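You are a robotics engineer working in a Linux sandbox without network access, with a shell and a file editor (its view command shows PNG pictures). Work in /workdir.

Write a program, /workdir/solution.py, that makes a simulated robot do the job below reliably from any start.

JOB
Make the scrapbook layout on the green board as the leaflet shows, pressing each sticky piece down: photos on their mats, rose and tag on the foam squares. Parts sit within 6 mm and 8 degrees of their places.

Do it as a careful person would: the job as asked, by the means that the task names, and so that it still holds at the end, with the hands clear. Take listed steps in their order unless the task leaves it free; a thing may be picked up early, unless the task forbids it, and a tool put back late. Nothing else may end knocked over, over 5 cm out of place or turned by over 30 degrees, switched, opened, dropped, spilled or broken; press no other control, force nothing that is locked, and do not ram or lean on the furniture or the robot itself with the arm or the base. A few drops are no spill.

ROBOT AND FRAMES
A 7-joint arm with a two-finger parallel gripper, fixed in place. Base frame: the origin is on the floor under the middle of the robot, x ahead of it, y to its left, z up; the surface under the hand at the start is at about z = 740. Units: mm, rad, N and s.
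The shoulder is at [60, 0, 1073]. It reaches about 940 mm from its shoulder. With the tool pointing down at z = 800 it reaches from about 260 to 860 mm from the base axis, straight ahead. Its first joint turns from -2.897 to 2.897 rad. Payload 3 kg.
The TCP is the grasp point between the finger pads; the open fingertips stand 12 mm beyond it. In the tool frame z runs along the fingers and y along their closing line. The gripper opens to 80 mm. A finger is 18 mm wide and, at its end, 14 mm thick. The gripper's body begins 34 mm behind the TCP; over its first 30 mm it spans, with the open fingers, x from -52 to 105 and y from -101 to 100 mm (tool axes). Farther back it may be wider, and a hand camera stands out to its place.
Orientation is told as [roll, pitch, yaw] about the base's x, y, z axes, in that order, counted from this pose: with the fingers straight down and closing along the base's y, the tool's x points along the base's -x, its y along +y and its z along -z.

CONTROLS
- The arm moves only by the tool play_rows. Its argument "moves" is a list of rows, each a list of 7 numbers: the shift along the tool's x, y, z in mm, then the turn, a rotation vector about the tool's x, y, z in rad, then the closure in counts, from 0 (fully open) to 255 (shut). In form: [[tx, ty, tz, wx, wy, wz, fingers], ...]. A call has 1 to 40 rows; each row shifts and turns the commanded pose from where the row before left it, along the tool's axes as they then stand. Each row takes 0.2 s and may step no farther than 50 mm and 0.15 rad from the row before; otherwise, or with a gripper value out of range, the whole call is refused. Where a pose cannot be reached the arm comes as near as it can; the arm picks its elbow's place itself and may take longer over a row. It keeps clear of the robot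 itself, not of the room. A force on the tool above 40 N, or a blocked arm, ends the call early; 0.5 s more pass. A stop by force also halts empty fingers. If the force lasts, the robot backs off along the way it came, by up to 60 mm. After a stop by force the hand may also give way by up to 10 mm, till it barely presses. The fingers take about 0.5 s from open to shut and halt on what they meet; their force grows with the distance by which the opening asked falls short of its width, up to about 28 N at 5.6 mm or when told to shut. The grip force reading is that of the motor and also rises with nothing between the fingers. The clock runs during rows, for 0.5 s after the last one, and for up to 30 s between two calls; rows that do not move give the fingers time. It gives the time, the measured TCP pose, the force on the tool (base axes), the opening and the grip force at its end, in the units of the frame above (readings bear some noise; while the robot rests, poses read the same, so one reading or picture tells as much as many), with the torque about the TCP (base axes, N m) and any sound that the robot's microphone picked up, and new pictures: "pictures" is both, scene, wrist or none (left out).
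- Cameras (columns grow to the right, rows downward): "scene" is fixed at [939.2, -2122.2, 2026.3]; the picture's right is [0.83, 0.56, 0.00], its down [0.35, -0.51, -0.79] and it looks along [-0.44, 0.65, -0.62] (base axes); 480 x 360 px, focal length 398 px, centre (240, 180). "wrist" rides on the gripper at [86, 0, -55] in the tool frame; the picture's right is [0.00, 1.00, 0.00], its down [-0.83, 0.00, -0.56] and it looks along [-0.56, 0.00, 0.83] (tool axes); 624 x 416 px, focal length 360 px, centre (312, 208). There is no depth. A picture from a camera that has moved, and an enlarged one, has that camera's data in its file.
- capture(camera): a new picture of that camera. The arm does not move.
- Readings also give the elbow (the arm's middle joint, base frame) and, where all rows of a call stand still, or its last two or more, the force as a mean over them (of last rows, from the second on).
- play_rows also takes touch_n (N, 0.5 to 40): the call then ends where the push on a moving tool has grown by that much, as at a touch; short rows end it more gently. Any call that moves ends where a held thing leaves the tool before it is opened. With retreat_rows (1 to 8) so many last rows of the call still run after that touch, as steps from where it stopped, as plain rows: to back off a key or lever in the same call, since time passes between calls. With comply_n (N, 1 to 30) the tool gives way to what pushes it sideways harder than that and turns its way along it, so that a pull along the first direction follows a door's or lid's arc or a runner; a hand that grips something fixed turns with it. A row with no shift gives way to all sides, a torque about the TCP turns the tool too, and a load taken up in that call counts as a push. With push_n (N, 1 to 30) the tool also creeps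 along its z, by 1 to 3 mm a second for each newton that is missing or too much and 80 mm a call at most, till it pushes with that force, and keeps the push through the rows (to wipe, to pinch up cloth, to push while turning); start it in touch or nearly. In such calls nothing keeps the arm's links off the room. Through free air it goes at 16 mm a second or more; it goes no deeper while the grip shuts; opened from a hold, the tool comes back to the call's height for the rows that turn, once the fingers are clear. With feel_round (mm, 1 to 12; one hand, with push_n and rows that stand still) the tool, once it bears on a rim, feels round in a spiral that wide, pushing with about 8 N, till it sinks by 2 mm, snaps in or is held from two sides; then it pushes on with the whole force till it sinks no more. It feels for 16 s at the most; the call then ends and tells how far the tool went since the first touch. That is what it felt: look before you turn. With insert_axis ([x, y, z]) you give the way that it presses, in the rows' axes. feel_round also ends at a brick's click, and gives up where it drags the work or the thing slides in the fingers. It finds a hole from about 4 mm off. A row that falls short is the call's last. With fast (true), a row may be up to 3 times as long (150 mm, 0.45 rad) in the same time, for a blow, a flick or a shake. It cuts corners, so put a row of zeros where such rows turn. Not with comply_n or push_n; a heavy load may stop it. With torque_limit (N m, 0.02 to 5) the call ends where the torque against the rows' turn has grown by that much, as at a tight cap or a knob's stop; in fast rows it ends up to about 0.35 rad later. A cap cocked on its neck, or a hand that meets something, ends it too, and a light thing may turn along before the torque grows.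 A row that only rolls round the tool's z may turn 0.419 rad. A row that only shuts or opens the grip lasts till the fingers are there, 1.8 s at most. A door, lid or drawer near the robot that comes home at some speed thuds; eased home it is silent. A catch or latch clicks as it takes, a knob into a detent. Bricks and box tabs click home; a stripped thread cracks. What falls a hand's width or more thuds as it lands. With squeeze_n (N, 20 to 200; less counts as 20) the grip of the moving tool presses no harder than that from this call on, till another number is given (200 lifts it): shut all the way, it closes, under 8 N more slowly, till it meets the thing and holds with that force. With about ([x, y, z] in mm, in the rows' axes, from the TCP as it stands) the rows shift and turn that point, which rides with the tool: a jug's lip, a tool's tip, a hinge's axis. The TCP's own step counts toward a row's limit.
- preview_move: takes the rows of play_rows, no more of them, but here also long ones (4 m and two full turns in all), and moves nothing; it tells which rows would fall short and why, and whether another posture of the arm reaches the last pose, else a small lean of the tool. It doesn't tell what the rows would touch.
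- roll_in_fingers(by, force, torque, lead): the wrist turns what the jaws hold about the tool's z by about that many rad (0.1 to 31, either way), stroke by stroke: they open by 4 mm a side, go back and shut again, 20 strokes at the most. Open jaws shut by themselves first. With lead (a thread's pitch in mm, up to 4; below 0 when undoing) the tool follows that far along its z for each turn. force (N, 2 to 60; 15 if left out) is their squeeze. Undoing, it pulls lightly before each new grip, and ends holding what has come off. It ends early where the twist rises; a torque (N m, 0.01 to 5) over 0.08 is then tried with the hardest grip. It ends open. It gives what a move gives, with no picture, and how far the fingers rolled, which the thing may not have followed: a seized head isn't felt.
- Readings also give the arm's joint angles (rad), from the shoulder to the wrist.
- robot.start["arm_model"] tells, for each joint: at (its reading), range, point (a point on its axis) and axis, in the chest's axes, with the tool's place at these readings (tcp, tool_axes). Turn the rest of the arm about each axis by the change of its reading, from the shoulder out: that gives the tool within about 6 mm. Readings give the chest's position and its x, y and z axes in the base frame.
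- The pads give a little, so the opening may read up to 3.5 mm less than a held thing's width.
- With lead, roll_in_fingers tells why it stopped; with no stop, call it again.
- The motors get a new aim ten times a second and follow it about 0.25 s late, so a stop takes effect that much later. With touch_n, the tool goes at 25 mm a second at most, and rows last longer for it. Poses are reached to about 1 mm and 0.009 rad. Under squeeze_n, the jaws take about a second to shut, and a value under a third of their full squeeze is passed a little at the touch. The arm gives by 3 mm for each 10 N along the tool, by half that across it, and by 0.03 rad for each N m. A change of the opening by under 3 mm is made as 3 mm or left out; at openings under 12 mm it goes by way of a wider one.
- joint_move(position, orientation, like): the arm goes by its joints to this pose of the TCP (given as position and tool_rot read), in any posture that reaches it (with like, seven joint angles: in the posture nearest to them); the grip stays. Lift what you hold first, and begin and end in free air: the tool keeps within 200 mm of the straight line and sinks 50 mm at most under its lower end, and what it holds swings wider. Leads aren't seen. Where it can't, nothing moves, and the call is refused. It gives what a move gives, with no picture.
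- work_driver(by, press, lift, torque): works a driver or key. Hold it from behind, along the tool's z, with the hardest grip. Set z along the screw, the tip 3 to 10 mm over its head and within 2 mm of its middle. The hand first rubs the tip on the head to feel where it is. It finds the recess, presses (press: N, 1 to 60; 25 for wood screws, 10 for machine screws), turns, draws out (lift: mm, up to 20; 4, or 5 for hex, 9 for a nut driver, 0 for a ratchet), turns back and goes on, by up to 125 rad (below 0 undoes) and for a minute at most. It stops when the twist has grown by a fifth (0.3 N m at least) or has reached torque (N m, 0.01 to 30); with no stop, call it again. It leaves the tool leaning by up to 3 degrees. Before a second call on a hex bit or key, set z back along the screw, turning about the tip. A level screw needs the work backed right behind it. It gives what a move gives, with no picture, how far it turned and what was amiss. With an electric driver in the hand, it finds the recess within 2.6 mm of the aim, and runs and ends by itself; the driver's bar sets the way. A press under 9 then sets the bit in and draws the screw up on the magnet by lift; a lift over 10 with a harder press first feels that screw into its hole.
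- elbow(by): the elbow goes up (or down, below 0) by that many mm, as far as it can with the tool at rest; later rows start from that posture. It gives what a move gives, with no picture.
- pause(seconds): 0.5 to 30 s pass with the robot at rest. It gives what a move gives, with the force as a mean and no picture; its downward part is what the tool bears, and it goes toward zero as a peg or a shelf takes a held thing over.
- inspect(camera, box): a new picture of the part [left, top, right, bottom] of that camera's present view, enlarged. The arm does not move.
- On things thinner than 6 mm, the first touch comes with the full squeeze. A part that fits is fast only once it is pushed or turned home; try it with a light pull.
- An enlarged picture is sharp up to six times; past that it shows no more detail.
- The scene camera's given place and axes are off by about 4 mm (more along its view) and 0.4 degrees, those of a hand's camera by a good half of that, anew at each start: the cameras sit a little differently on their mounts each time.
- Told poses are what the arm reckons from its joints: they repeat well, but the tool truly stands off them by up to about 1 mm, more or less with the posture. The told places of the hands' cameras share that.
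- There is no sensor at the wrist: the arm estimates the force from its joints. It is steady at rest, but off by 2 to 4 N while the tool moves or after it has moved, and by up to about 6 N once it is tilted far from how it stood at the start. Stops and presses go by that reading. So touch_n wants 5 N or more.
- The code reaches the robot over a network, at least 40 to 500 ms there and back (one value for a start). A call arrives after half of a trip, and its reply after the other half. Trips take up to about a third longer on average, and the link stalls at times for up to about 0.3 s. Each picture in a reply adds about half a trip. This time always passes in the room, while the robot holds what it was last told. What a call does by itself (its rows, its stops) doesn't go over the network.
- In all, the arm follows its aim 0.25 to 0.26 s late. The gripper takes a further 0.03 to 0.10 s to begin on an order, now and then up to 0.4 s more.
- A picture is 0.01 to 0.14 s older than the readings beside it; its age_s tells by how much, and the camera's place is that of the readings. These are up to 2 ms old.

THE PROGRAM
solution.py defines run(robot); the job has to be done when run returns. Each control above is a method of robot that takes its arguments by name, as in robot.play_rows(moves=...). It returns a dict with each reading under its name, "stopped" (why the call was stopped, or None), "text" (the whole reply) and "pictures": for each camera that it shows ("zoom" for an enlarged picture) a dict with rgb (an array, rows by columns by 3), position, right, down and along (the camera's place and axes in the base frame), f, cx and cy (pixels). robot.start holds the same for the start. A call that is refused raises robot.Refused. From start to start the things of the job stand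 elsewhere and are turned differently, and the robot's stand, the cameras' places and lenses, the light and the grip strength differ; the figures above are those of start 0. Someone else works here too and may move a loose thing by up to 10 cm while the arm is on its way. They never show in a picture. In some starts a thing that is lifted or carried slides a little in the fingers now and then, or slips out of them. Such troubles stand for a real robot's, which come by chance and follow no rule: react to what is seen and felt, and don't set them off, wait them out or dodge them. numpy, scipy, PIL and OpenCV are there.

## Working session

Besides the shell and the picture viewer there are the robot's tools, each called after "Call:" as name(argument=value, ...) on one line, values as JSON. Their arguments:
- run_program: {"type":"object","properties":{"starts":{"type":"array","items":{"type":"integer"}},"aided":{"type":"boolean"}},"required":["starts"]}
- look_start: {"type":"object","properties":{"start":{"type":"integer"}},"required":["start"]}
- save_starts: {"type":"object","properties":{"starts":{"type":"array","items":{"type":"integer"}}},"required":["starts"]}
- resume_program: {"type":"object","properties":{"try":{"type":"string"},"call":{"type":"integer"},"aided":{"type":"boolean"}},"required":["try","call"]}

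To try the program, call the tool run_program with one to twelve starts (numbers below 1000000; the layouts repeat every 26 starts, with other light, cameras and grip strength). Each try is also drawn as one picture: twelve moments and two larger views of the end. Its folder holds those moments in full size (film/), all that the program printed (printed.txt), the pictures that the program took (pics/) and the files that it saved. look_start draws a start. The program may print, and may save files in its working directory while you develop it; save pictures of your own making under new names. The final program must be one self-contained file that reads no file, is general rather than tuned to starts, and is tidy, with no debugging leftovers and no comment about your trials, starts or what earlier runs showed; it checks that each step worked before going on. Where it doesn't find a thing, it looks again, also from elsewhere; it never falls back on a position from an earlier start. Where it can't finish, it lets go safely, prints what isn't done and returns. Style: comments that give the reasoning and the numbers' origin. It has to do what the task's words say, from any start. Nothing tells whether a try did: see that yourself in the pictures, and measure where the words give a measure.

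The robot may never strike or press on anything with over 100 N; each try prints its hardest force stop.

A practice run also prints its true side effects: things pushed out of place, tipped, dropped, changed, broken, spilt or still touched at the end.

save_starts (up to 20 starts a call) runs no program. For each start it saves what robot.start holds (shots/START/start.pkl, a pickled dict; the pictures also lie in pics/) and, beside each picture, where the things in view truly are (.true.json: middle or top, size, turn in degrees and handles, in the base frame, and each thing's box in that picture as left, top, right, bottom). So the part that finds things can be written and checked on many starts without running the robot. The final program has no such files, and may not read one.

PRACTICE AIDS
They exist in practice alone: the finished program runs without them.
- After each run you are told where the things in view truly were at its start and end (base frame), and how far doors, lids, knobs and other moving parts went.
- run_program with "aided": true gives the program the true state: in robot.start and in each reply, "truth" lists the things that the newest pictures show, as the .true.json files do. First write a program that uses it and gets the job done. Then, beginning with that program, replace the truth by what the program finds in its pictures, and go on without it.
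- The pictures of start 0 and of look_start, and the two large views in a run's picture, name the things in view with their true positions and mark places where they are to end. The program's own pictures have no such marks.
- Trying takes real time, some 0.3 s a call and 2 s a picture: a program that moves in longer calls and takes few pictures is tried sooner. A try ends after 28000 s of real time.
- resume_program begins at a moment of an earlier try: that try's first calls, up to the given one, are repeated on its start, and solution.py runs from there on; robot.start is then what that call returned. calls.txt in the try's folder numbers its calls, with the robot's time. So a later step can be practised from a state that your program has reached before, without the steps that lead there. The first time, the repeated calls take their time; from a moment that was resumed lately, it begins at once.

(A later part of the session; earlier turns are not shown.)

```bash
cd /workdir && cat dev/build.sh && cat dev/sum.sh && wc -l dev/p*.py && cat dev/p1_model.py
```

```text
#!/bin/bash
cd /workdir; cat dev/p1_model.py dev/p2_vision.py dev/p3_arm.py dev/p4_job.py "$@" > solution.py; python -m py_compile solution.py && wc -l solution.py
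#!/bin/bash
for d in "$@"; do echo "== $d: $(cat $d/printed.txt | head -5 | cut -c1-300)"; awk '/^[a-z]/&&!/^(page|cal|stock|cpu)/{if(o!="")print n": "o; n=$0;o=""} /FORCED/{o=o"D "} /TROUBLE place/&&!/forced/{o=o"SLIP "} /TROUBLE pick/{o=o"x("$3$5$6$7") "} /TROUBLE press/{o=o"PRESS("$6" "$9") "} /PUSH/{o=o"PUSH "} /HUNT/{o=o"h "} /see .* False/{o=o"- "} /ALONG/{o=o"A"substr($2,1,1)" "} /page False/{o=o"pg? "} /^  pick/&&/tight True/{o=o"t "} /^(END|PAGE|cpu)/{if(o!="")print n": "o;o="";print substr($0,1,220)}' $d/log.txt | sed 's/thefingers//g' | tr '\n' '|'; echo; done
  199 dev/p1_model.py
  238 dev/p2_vision.py
  107 dev/p3_arm.py
  717 dev/p4_job.py
 1261 total
"""Make the scrapbook layout: find each piece, lay it on its place, check it, press it down.

Lengths are mm, angles rad. A pose is a 4 x 4 matrix in the base frame; a flat thing's own frame
lies in the middle of its top face, x to its right and y to its top as one reads it.
"""
import copy
import itertools
from types import SimpleNamespace

import cv2
import numpy as np
from numpy.linalg import inv, norm
from scipy.optimize import linprog
from scipy.spatial.transform import Rotation

# ------------------------------------------------------------------------------------------------
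# The kit: what the page and the pieces look like, and where the leaflet puts them
# ------------------------------------------------------------------------------------------------

# RGB of the kit's prints in full light, in a picture balanced on the green board.
COLOURS = dict(board=(57, 94, 68), paper=(215, 192, 165), white=(205, 188, 170),
               black=(56, 50, 47), grey=(125, 120, 116), red=(205, 48, 66), kraft=(205, 162, 105),
               cream=(215, 188, 155), sky=(120, 150, 182), wood=(58, 84, 50), water=(72, 124, 156),
               sand=(185, 162, 115), lawn=(190, 170, 140), bush=(135, 58, 52), leaf=(92, 104, 54),
               pink=(225, 100, 112), ink=(120, 108, 95))
PROBE = 1.0  # an edge is judged by the colours this far to either side of it


def shade(rgb):
    """Log brightness, log red/green and log blue/green. Shadow and exposure only add to the
    first, a colour cast only adds to the others; the 10 counts keep dark grain small."""
    r, g, b = np.moveaxis(np.log(np.asarray(rgb, np.float32) + 10), -1, 0)
    return np.stack([(r + g + b) / 3, r - g, b - g], -1)


def polygon(text):
    return np.array([pair.split(',') for pair in text.split()], float)


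def box(width, height, x=0.0, y=0.0, corner=0.0):
    """A rectangle, anticlockwise, with its corners cut off by `corner`."""
    w, h = width / 2, height / 2
    side = np.array([(w, corner - h), (w, h - corner), (w - corner, h), (corner - w, h)])
    return np.vstack([side, -side]) + (x, y)


def oval(width, height, x, y):
    a = np.arange(12) * np.pi / 6
    return np.c_[x + width / 2 * np.cos(a), y + height / 2 * np.sin(a)]


def along(shape, step):
    """Evenly spaced points round a polygon, and their outward normals."""
    sides = np.roll(shape, -1, 0) - shape
    lengths = norm(sides, axis=1)
    ends = np.cumsum(lengths)
    at = np.arange(step / 2, ends[-1], step)
    i = np.searchsorted(ends, at)
    tangents = sides[i] / lengths[i, None]
    sense = np.sign(cv2.contourArea(shape.astype(np.float32), oriented=True))
    return (shape[i] + tangents * (at - ends[i] + lengths[i])[:, None],
            sense * np.c_[tangents[:, 1], -tangents[:, 0]])


class Sketch:
    """A flat thing drawn as coloured polygons, and the sample points by which it is recognised.

    layers: (colour, polygon) in painting order, the first being the outline.
    turns:  in how many ways round it looks alike.
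    lines:  thin printed lines, as points and normals.
    """
    SCALE = 4  # pixels per mm of the painted sketch

    def __init__(self, thick, layers, turns=1, lines=None):
        self.thick, self.turns, self.outline = thick, turns, layers[0][1]
        self.size = np.ptp(self.outline, axis=0)
        self.is_blank = len(layers) == 1 and layers[0][0] == 'white'
        # With no print to know it by, a blank thing has to be of its colour all over.
        self.colour_weight = 3 if self.is_blank else 1
        self.palette = shade([COLOURS[colour] for colour, _ in layers])
        # A pale rim hardly shows on the page: 0.1 is three times the grain. A strongly coloured
        # one must show more, or the dots and petals within a thing would pass for it.
        self.faintest = 0.1 + 0.25 * norm(self.palette[0] - shade(COLOURS['paper']))
        self.paint = np.full(((self.size[::-1] + 2) * self.SCALE).astype(int), -1, np.int16)
        for i, (_, shape) in enumerate(layers):
            corners = np.round((shape + self.size / 2 + 1) * self.SCALE - 0.5).astype(np.int32)
            cv2.fillPoly(self.paint, [corners], i)
        step = max(3.0, self.size.max() / 50)

        # Spots well inside one colour, about a dozen across.
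        grid = np.stack(np.meshgrid(*[np.linspace(-s, s, 13) * 0.46 for s in self.size]), -1)
        grid = grid.reshape(-1, 2)
        layer = self.layer_at(grid)
        plain = np.all([self.layer_at(grid + d) == layer for d in oval(2.4, 2.4, 0, 0)], 0)
        self.spots, self.spot_layers = grid[plain & (layer >= 0)], layer[plain & (layer >= 0)]

        # Pairs of points across the printed edges, with the step in colour between them.
        self.rim, self.rim_normals = along(self.outline, step)
        firsts, seconds, steps = [np.zeros((0, 2))], [np.zeros((0, 2))], [np.zeros((0, 3))]
        for _, shape in layers[1:]:
            points, normals = along(shape, step)
            inner, outer = points - PROBE * normals, points + PROBE * normals
            i, o = self.layer_at(inner), self.layer_at(outer)
            change = self.palette[i] - self.palette[o]
            keep = (i >= 0) & (o >= 0) & (norm(change, axis=1) > 0.3)
            firsts.append(inner[keep]), seconds.append(outer[keep]), steps.append(change[keep])
        for points, normals in lines or ():
            for side in (-1.2, 1.2):
                firsts.append(points), seconds.append(points + side * PROBE * normals)
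                steps.append(np.tile(shade(COLOURS['ink']) - self.palette[0], (len(points), 1)))
        self.pairs = np.vstack(firsts), np.vstack(seconds)
        self.steps = np.vstack(steps).astype(np.float32)

    def layer_at(self, points):
        """The uppermost layer at these points of the thing's own frame; -1 beside the thing."""
        pixel = np.floor((points + self.size / 2 + 1) * self.SCALE).astype(int)
        pixel = np.clip(pixel, 0, np.array(self.paint.shape[::-1]) - 1)
        return self.paint[pixel[..., 1], pixel[..., 0]]


def tile(width, glyph, counter=None):
    layers = [('black', box(width, 42, corner=2)), ('cream', polygon(glyph))]
    return Sketch(3, layers + ([('black', polygon(counter))] if counter else []))


# Sizes and drawings were measured in close pictures of the kit, rectified to its plane.
RED_MAT = Sketch(2, [('red', box(84, 58))], turns=2)
GREY_MAT = Sketch(2, [('grey', box(58, 84))], turns=2)
FOAM = Sketch(5, [('white', box(38, 38))], turns=4)
LAKE = Sketch(2, [
    ('white', box(76, 50)), ('sky', box(72.8, 46.8)),
    ('wood', polygon('-36.4,2.6 -21,3.2 -11,4.6 12,4.8 36.4,3.2 36.4,-9 -36.4,-9')),
    ('water', polygon('-36.4,-4 -21,-5 -11,-1.2 0,-6 10,-4.2 20,-5.4 36.4,-4 36.4,-18 -36.4,-18')),
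    ('sand', polygon('-36.4,-10 -29,-11 -21,-15 11,-12.4 36.4,-13.4 36.4,-23.4 -36.4,-23.4'))])
AZALEA = Sketch(2, [
    ('white', box(50, 76)), ('black', box(46.8, 72.8)),
    ('lawn', polygon('-23.4,22.5 11.6,20 11.6,-4 -23.4,-4')),
    ('bush', polygon('-3,5 6,1 12,-9 5,-21 -13,-21 -20,-12 -14,-2'))])
SPRIG = Sketch(2, [
    ('white', polygon('1,34.5 4,33 7,27.5 15,23 19,18.5 22.5,9 22.5,6.5 19,2 19,-3.5 22.5,-15.5 '
                      '21,-18.5 13.5,-18.5 9,-22 2.5,-33.5 -1,-34.5 -4,-32.5 -9.5,-19 -14,-16 '
                      '-21,-15.5 -22.5,-12.5 -19,1 -19.5,5 -22.5,10.5 -19.5,21 -12.5,29 -4.5,31.5')),
    ('leaf', polygon('-20,11.5 -15,22 -8,27.5 0,27 -2.5,18 -9,13')),
    ('leaf', polygon('0.5,23 8,24 15,19.5 20.5,8 8,9.5 2.5,15')),
    ('leaf', polygon('-20,-13 -15,-1 -8,4.5 0,5 -2,-5 -9,-10.5')),
    ('leaf', polygon('0,0.5 7,1.5 15,-3.5 20.5,-16.5 8,-14 2,-8.5')),
    ('leaf', polygon('0.5,-13.5 4,-18 5,-23 0,-32 -5,-23 -4,-17'))])
TAG = Sketch(2, [('kraft', polygon('-22,-35 22,-35 22,25 12,35 -12,35 -22,25')),
                 ('red', oval(9, 9, 0, 27.2)), ('black', oval(4.4, 4.4, 0, 27.2))])
ROSE = Sketch(2, [
    ('red', polygon('-3,28.5 9,27 21,23 25.5,18.5 27,13 27,8.5 33,2.5 34,-1.5 32,-8.5 21.5,-21 '
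                    '17,-19.5 16,-24.5 -1.5,-28.5 -7.5,-26.5 -14.5,-23 -25,-22.5 -34,-5.5 -25,8 '
                    '-17,14 -13,22 -8,26.5')),
    ('pink', polygon('-10,21 -8.3,18.5 -10.5,8 -10.7,-9 -16.5,-4 -17.3,2 -13.5,14')),
    ('pink', polygon('-6,16.5 -8.3,7 -6.5,-4 -1,-15 4,-18.7 3,-11 -4.5,2')),
    ('pink', polygon('-19.5,-12.7 -13.5,-12.7 0,-22.5 -4,-24 -14,-18.5'))])
LETTER_P = tile(31, '-13.5,18.5 5,18.5 11,15.5 14,8 11.5,-0.5 4,-4.5 -2.5,-4.5 -2.5,-11 0.5,-11 '
                    '0.5,-18 -13.5,-18 -13.5,-11 -10,-11 -10,12 -13.5,12',
                '-2.5,12 3,11.5 6,7 3,2.5 -2.5,2.5')
LETTER_A = tile(36, '-4.7,18.5 4.7,18.5 13.7,-11 16.3,-11 16.3,-18 3,-18 3,-11 6.5,-11 5,-6.5 '
                    '-5,-6.5 -6.5,-11 -3,-11 -3,-18 -16.3,-18 -16.3,-11 -13.7,-11',
                '0,11 3.2,0 -3.2,0')
LETTER_R = tile(33, '-14.7,18.5 5,18.5 11,15 13,8.5 12,2.5 8.5,-1 10.5,-4 12,-11 14.7,-11 14.7,-18 '
                    '5.5,-18 3.5,-7 0.5,-4 -4,-3.5 -4,-11 -1,-11 -1,-18 -14.7,-18 -14.7,-11 '
                    '-11.3,-11 -11.3,12 -14.7,12', '-4,12 2.5,11.5 5.3,7.5 2.5,3.5 -4,3.2')
LETTER_K = tile(34, '-15.5,18.5 -2,18.5 -2,11.7 -5.2,11.7 -5.2,1.5 4.7,11.5 4.7,18.5 15.5,18.5 '
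                    '15.5,11 13,11 3,1 12.7,-11 15.5,-11 15.5,-18 4.7,-18 4.7,-11 -5.2,0.8 '
                    '-5.2,-11 -2,-11 -2,-18 -15.5,-18 -15.5,-11 -12.3,-11 -12.3,11.7 -15.5,11.7')

# The leaflet's steps in their order: name, sketch, place on the page, and what it goes on.
# All pieces stand upright. The page has the outlines printed for those that go straight on it.
LAYOUT = [('red mat', RED_MAT, (94, -82), None),
          ('grey mat', GREY_MAT, (5, -45), None),
          ('lake photo', LAKE, (94, -82), 'red mat'),
          ('azalea photo', AZALEA, (5, -45), 'grey mat'),
          ('leaf sprig', SPRIG, (-62, -86), None),
          ('letter P', LETTER_P, (-4, 42), None),
          ('letter A', LETTER_A, (39, 42), None),
          ('letter R', LETTER_R, (82, 42), None),
          ('letter K', LETTER_K, (125, 42), None),
          ('left foam square', FOAM, (-50, -16), None),
          ('right foam square', FOAM, (94, -26), None),
          ('tag', TAG, (94, -26), 'right foam square'),
          ('rose', ROSE, (-50, -16), 'left foam square')]


def page_sketch():
    """The 305 mm page: blackboard, stripes, scalloped foot, and lines 1.5 mm round the places."""
    layers = [('paper', box(305, 305)), ('black', box(305, 45.7, 0, 129.65)),
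              ('black', box(305, 19, 0, -143))]
    layers += [('red', box(27.6, 32.7, -118.2 + 63.4 * i, 90.4)) for i in range(5)]
    layers += [('paper', oval(24.4, 13.4, -139.7 + 25.4 * i, -132.5)) for i in range(12)]
    rims = [(along(sketch.outline, 7), place) for _, sketch, place, on in LAYOUT if on is None]
    return Sketch(1.5, layers, lines=[(p + 1.5 * n + place, n) for (p, n), place in rims])


PAGE = page_sketch()
BOARD = Sketch(6, [('board', box(760, 320))])
RAILS_HIGH = 7  # the pieces wait on pairs of rails, which leave their edges free for the fingers
```

```bash
cd /workdir && cat dev/p2_vision.py dev/p3_arm.py
```

```text
# ------------------------------------------------------------------------------------------------
# Geometry
# ------------------------------------------------------------------------------------------------

FINGERS_DOWN = np.diag([-1.0, 1.0, -1.0])  # the tool's axes where roll, pitch and yaw read zero
TIP = 12.2  # the fingertips stand this far beyond the TCP


def pose_at(x=0.0, y=0.0, z=0.0, yaw=0.0):
    c, s = np.cos(yaw), np.sin(yaw)
    return np.array([[c, -s, 0, x], [s, c, 0, y], [0, 0, 1, z], [0, 0, 0, 1.0]])


def motions(twists):
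    """Poses from rows of a shift and a rotation vector."""
    twists = np.atleast_2d(twists)
    poses = np.tile(np.eye(4), (len(twists), 1, 1))
    poses[:, :3, :3] = Rotation.from_rotvec(twists[:, 3:]).as_matrix()
    poses[:, :3, 3] = twists[:, :3]
    return poses


def lift(points, z=0.0):
    return np.c_[points, np.full(len(points), z)]


def carry(pose, points):
    return np.asarray(points) @ pose[:3, :3].T + pose[:3, 3]


def yaw_of(pose):
    return np.arctan2(pose[1, 0], pose[0, 0])


def tilt_of(pose):
    return np.arccos(min(1.0, abs(pose[2, 2])))


def wrap(angle, period=2 * np.pi):
    return (angle + period / 2) % period - period / 2


def apart(a, b):
    return norm(a[:2, 3] - b[:2, 3])


def raised(pose, by):
    return pose_at(z=by) @ pose


def hand_at(x, y, z, heading, pitch=0.0):
    """A tool pose, fingers down. The camera looks along `heading` and the jaws close across it;
    `pitch` swings the fingers back, towards the camera's side."""
    pose = pose_at(x, y, z, heading) @ motions([0, 0, 0, 0, pitch, 0])[0]
    pose[:3, :3] = pose[:3, :3] @ FINGERS_DOWN
    return pose


def tool_pose(reply):
    pose = pose_at(*reply['position'])
    pose[:3, :3] = Rotation.from_euler('xyz', reply['tool_rot']).as_matrix() @ FINGERS_DOWN
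    return pose


# ------------------------------------------------------------------------------------------------
# Seeing: a sketch is laid over the pictures and moved till it agrees with them
# ------------------------------------------------------------------------------------------------

UNSEEN = 0.35  # what a hidden sample scores: as much as it would by chance
BLACK_TO_WHITE = shade([COLOURS['black'], COLOURS['paper']])[:, 0]
RANDOM = np.random.default_rng(0)


def balanced(rgb, tint):
    """Log colours without the camera's cast. Burnt-out pixels have lost their hue; only paper and
    the like get so bright, so they are given its hue."""
    colours = shade(rgb) - np.float32(tint)
    burnt = np.clip((rgb[..., 1:2] - 225) / 20, 0, 1)
    colours[..., 1:] += burnt * (shade(COLOURS['white'])[1:] - colours[..., 1:])
    return colours


class View:
    """A wrist picture in log colours, with the fingers blanked out (NaN)."""

    def __init__(self, reply, tint=0.0, mount_error=(0, 0, 0)):
        picture = reply['pictures']['wrist']
        self.tool = tool_pose(reply)
        self.eye = np.array(picture['position']) + self.tool[:3, :3] @ mount_error
        axes = np.array([picture[k] for k in ('right', 'down', 'along')])
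        f = picture['f']
        lens = np.array([[f, 0, picture['cx'] - 0.5], [0, f, picture['cy'] - 0.5], [0, 0, 1]])
        self.camera = lens @ np.c_[axes, -axes @ self.eye]
        smooth = cv2.GaussianBlur(np.asarray(picture['rgb'], np.float32), (0, 0), 0.6)
        self.colours = balanced(smooth, tint)
        # Blank foam has the paper's colour and shows only by its walls. A second copy without the
        # thin dark lines keeps a printed square from passing for it.
        closed = cv2.morphologyEx(smooth, cv2.MORPH_CLOSE, np.ones((5, 5), np.uint8))
        self.unlined = balanced(closed, tint)
        # A finger and its link, as the camera sees them: across, outward of the pad, and along.
        finger = np.array([(x, y + reply['finger_gap'] / 2, z) for x in (-10, 10)
                           for y, z in ((-0.5, 13), (15, 13), (-0.5, -16), (24, -10), (44, -40))])
        bare = self.without([carry(self.tool, finger * (1, side, 1)) for side in (1, -1)])
        self.colours, self.unlined = bare.colours, bare.unlined

    def pixels(self, points):
        p = points @ self.camera[:, :3].T + self.camera[:, 3]
        return (p[..., :2] / np.maximum(p[..., 2:], 1.0)).astype(np.float32)

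    def without(self, bodies):
        """A copy with all hidden that lies behind these convex bodies, each given by its corners."""
        mask = np.zeros(self.colours.shape[:2], np.uint8)
        for corners in bodies:
            hull = cv2.convexHull(np.clip(self.pixels(corners), -3e4, 3e4))
            cv2.fillConvexPoly(mask, hull.astype(np.int32), 1)
        view = copy.copy(self)
        view.colours, view.unlined = (np.where(mask[..., None], np.float32(np.nan), image)
                                      for image in (self.colours, self.unlined))
        return view

    def sample(self, points, unlined=False):
        """The colours at an (n, m, 3) array of points."""
        return cv2.remap(self.unlined if unlined else self.colours, self.pixels(points), None,
                         cv2.INTER_LINEAR, borderValue=(np.nan,) * 3)


def likeness(seen, wanted):
    """How well colours agree, 0 to 1. The hand's shadow darkens a thing by up to 0.7 in log
    brightness, and strong hues fade in it, so both get room."""
    miss = seen - wanted
    bright = np.clip(seen[..., 0], *BLACK_TO_WHITE) - wanted[..., 0]
    dim = np.maximum(np.abs(bright + 0.2) - 0.45, 0) / 0.2
    room = 0.08 + 0.2 * np.hypot(wanted[..., 1], wanted[..., 2])
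    return np.exp(-0.5 * (dim ** 2 + (miss[..., 1] ** 2 + miss[..., 2] ** 2) / room ** 2))


def contrast(step, sketch):
    """Whether a step in colour could be this thing's rim against some other thing, 0 to 1."""
    power = (step ** 2).sum(-1)
    return power / (power + sketch.faintest ** 2)


def evidence(sketch, poses, views):
    """For each pose, how well each colour spot and each edge sample agrees; NaN where hidden."""
    spots, edges = [], []
    turn, shift = poses[:, :3, :3].transpose(0, 2, 1), poses[:, None, :3, 3]
    for view in views:
        def colours(points, z=0.0):
            return view.sample(lift(points, z) @ turn + shift, sketch.is_blank)

        spots.append(likeness(view.sample(lift(sketch.spots) @ turn + shift),
                              sketch.palette[sketch.spot_layers]))
        inner, outer = (sketch.rim + d * sketch.rim_normals for d in (-PROBE, PROBE))
        edges.append(contrast(colours(inner) - colours(outer), sketch))
        # A wall that faces the camera shows a second edge at its foot.
        sight = carry(inv(poses[0]), view.eye) - lift(sketch.rim)
        wall = sketch.thick * (sight[:, :2] * sketch.rim_normals).sum(1) / sight[:, 2] > 0.8
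        if wall.any():
            edges.append(contrast(colours(inner[wall], -sketch.thick)
                                  - colours(outer[wall], -sketch.thick), sketch))
        if len(sketch.steps):
            step = colours(sketch.pairs[0]) - colours(sketch.pairs[1])
            agree = 2 * (step * sketch.steps).sum(-1) / (step ** 2 + sketch.steps ** 2).sum(-1)
            edges.append(np.maximum(agree, 0))
    return np.hstack(spots), np.hstack(edges)


class Match:
    """A pose of a sketch, with the quality (0 to 1) and the share of what can be seen of it."""

    def __init__(self, sketch, pose, views):
        spots, edges = evidence(sketch, pose[None], views)
        self.pose = pose
        self.seen = np.isfinite(edges).mean() * len(views)
        self.colour, self.edge = (np.nansum(e) / (np.isfinite(e).sum() + 1) for e in (spots, edges))
        self.quality = np.sqrt(self.colour ** sketch.colour_weight * self.edge)


def fit(sketch, pose, views, shift, turn, rise=0.0, tilt=0.0, rounds=12):
    """The best match near a pose, which may be off by about these amounts. A cloud of poses is
    drawn, and drawn again round its best eighth; that copes with clutter and hidden parts."""
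    spread = np.array([shift, shift, rise, tilt, tilt, turn])
    mean, cloud, count = np.zeros(6), np.eye(6), 240 if tilt else 120
    for _ in range(rounds):
        tries = RANDOM.multivariate_normal(mean, cloud, count) * (spread > 0)
        tries[0] = mean
        spots, edges = evidence(sketch, pose @ motions(tries * spread), views)
        colour, edge = (np.nan_to_num(e, nan=UNSEEN).mean(1) for e in (spots, edges))
        score = edge + 0.5 * colour - 0.002 * (tries ** 2).sum(1)
        best = tries[np.argsort(-score)[:count // 8]]
        cloud = 0.3 * cloud + 0.7 * (best - mean).T @ (best - mean) / len(best)
        mean = best.mean(0)
    return Match(sketch, pose @ motions(mean * spread)[0], views)


def halve(image):
    return (image[::2, ::2] + image[1::2, ::2] + image[::2, 1::2] + image[1::2, 1::2]) / 4


def plan_view(views, frame, reach, cell, unlined=False):
    """The pictures merged on the plane of a pose, `reach` (x, y) to either side of its origin."""
    xs, ys = (np.arange(-2 * (r // cell), 2 * (r // cell)) * cell / 2 for r in reach)
    points = np.dstack([*np.meshgrid(xs, ys), np.zeros((len(ys), len(xs)))])
    layers = np.array([view.sample(carry(frame, points), unlined) for view in views])
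    count = np.isfinite(layers).sum(0)
    merged = np.where(count, np.nansum(layers, 0) / np.maximum(count, 1), np.nan)
    return halve(merged.astype(np.float32)), halve(carry(frame, points))


def search(sketch, views, frame, reach, keep=5):
    """Rough poses of a sketch anywhere on the plane of `frame`, at any turn, the best first."""
    cell = max(2.0, sketch.size.max() / 50)
    pad = int(norm(sketch.size) / 2 / cell) + 2
    plan, points = plan_view(views, frame, np.add(reach, pad * cell), cell, sketch.is_blank)
    maps = [sketch.colour_weight * likeness(plan, colour) for colour in sketch.palette]
    ways = np.array([(1, 0), (1, 1), (0, 1), (-1, 1)])
    maps += [contrast(np.roll(plan, way[::-1], (0, 1)) - np.roll(plan, -way[::-1], (0, 1)), sketch)
             for way in ways]
    maps = np.nan_to_num(maps, nan=UNSEEN)
    rows, columns = np.array(plan.shape[:2]) - 2 * pad
    yaws = np.arange(0, 2 * np.pi / sketch.turns - 1e-6, np.pi / 24)
    scores = np.zeros((len(yaws), rows, columns), np.float32)
    for score, yaw in zip(scores, yaws):
        turn = pose_at(yaw=yaw)[:2, :2].T
        normals = sketch.rim_normals @ turn
        way = np.round(np.arctan2(normals[:, 1], normals[:, 0]) / (np.pi / 4)).astype(int) % 4
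        for samples, layers in ((sketch.spots, sketch.spot_layers),
                                (sketch.rim, len(sketch.palette) + way)):
            for (x, y), layer in zip(np.round(samples @ turn / cell).astype(int) + pad, layers):
                score += maps[layer, y:y + rows, x:x + columns] / len(samples)
    found = []
    for _ in range(keep):
        k, y, x = np.unravel_index(scores.argmax(), scores.shape)
        found.append(pose_at(*points[y + pad, x + pad], yaw_of(frame) + yaws[k]))
        alike = np.abs(wrap(yaws - yaws[k], 2 * np.pi / sketch.turns)) < 0.5
        scores[alike, max(0, y - 6):y + 7, max(0, x - 6):x + 7] = 0
    return found


# ------------------------------------------------------------------------------------------------
# Moving
# ------------------------------------------------------------------------------------------------

class Trouble(Exception):
    """A step has not gone as it should."""


class Arm:
    """Straight moves, each reckoned from the measured pose so that no error builds up."""

    def __init__(self, robot):
        self.robot, self.reply, self.closure = robot, robot.start, 0
        start = robot.start
        self.shoulder = np.add(start['chest position'], start['arm_model']['point'][0])
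        # The last joint reads the hand's bearing from the shoulder less its heading.
        self.twist_range = -np.array(start['arm_model']['range'][6][::-1])

    @property
    def pose(self):
        return tool_pose(self.reply)

    @property
    def gap(self):
        return self.reply['finger_gap']

    def bearing(self, pose):
        x, y = pose[:2, 3] - self.shoulder[:2]
        return np.arctan2(y, x)

    def heading(self, pose):
        """The hand's heading, counted the way round that the last joint can go."""
        middle = self.bearing(pose) + self.twist_range.mean()
        return middle + wrap(np.arctan2(-pose[0, 1], pose[1, 1]) - middle)

    def reaches(self, pose):
        """By the arm model the wrist lies 207 behind the TCP and 88 to the side, and the two long
        links span 719; 9 mm and 0.15 rad are kept in hand."""
        flange = pose[:3, 3] - 207 * pose[:3, 2] - self.shoulder
        behind = flange @ pose[:3, 2]
        twist = self.heading(pose) - self.bearing(pose)
        return (np.hypot(behind, norm(flange - behind * pose[:3, 2]) - 88) < 710
                and self.twist_range[0] + 0.15 < twist < self.twist_range[1] - 0.15)

    def play(self, rows, **options):
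        """Play rows of any number; tells whether all were played."""
        for i in range(0, len(rows), 40):
            moves = [[*map(float, row), self.closure] for row in rows[i:i + 40]]
            self.reply = self.robot.play_rows(moves=moves, **options)
            if self.reply['stopped']:
                return False
        return True

    def attempt(self, goal, step=45.0, rest=1, **options):
        """Go to a pose by `step` mm a row and rest for some rows; tells whether it got there."""
        last = start = self.pose
        spin = self.heading(goal) - self.heading(start)
        tip = Rotation.from_matrix((inv(start) @ pose_at(yaw=-spin) @ goal)[:3, :3]).as_rotvec()
        shift = goal[:3, 3] - start[:3, 3]
        count = int(max(norm(shift) / step, (abs(spin) + norm(tip)) / 0.14)) + 1
        rows = []
        for part in np.arange(1, count + 1) / count:
            here = pose_at(yaw=part * spin) @ start @ motions([0, 0, 0, *part * tip])[0]
            here[:3, 3] = start[:3, 3] + part * shift
            row = inv(last) @ here
            rows.append([*row[:3, 3], *Rotation.from_matrix(row[:3, :3]).as_rotvec()])
            last = here
        return self.play(rows + [[0] * 6] * rest, **options)

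    def move(self, goal, **options):
        if not self.attempt(goal, **options):
            raise Trouble(self.reply['stopped'])

    def ease(self, goal, within):
        """Get the height right: the arm lands up to 1 mm off, and sticks and slips over so short a
        way. Gives False if 1.5 mm of downward corrections have not brought it down."""
        asked = 0.0
        for _ in range(10):
            error = self.pose[2, 3] - goal[2, 3]
            if abs(error) < within:
                break
            if error > 0 and asked > 1.5:
                return False
            asked += min(error, 1.0)
            self.move(raised(goal, max(0.0, error - 1.0)))
        return True

    def aim_jaws(self, gap):
        """The jaws go to this opening during the next rows."""
        self.closure = int(np.clip(round(255 * (1 - gap / 80)), 0, 255))

    def set_jaws(self, gap):
        """20 N is the gentlest squeeze there is; it holds every piece and buckles none."""
        self.aim_jaws(gap)
        self.play([[0] * 6] * 2, squeeze_n=20)

    def feel(self, goal):
        """Go slowly down to a pose till the fingers touch. Gives the pose of that touch and lifts
        off again, or gives None."""
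        if self.attempt(goal, step=1.5, rest=0, touch_n=6):
            return None
        self.play([[0] * 6])
        touch = self.pose
        self.move(raised(touch, 4), step=4)
        return touch
```

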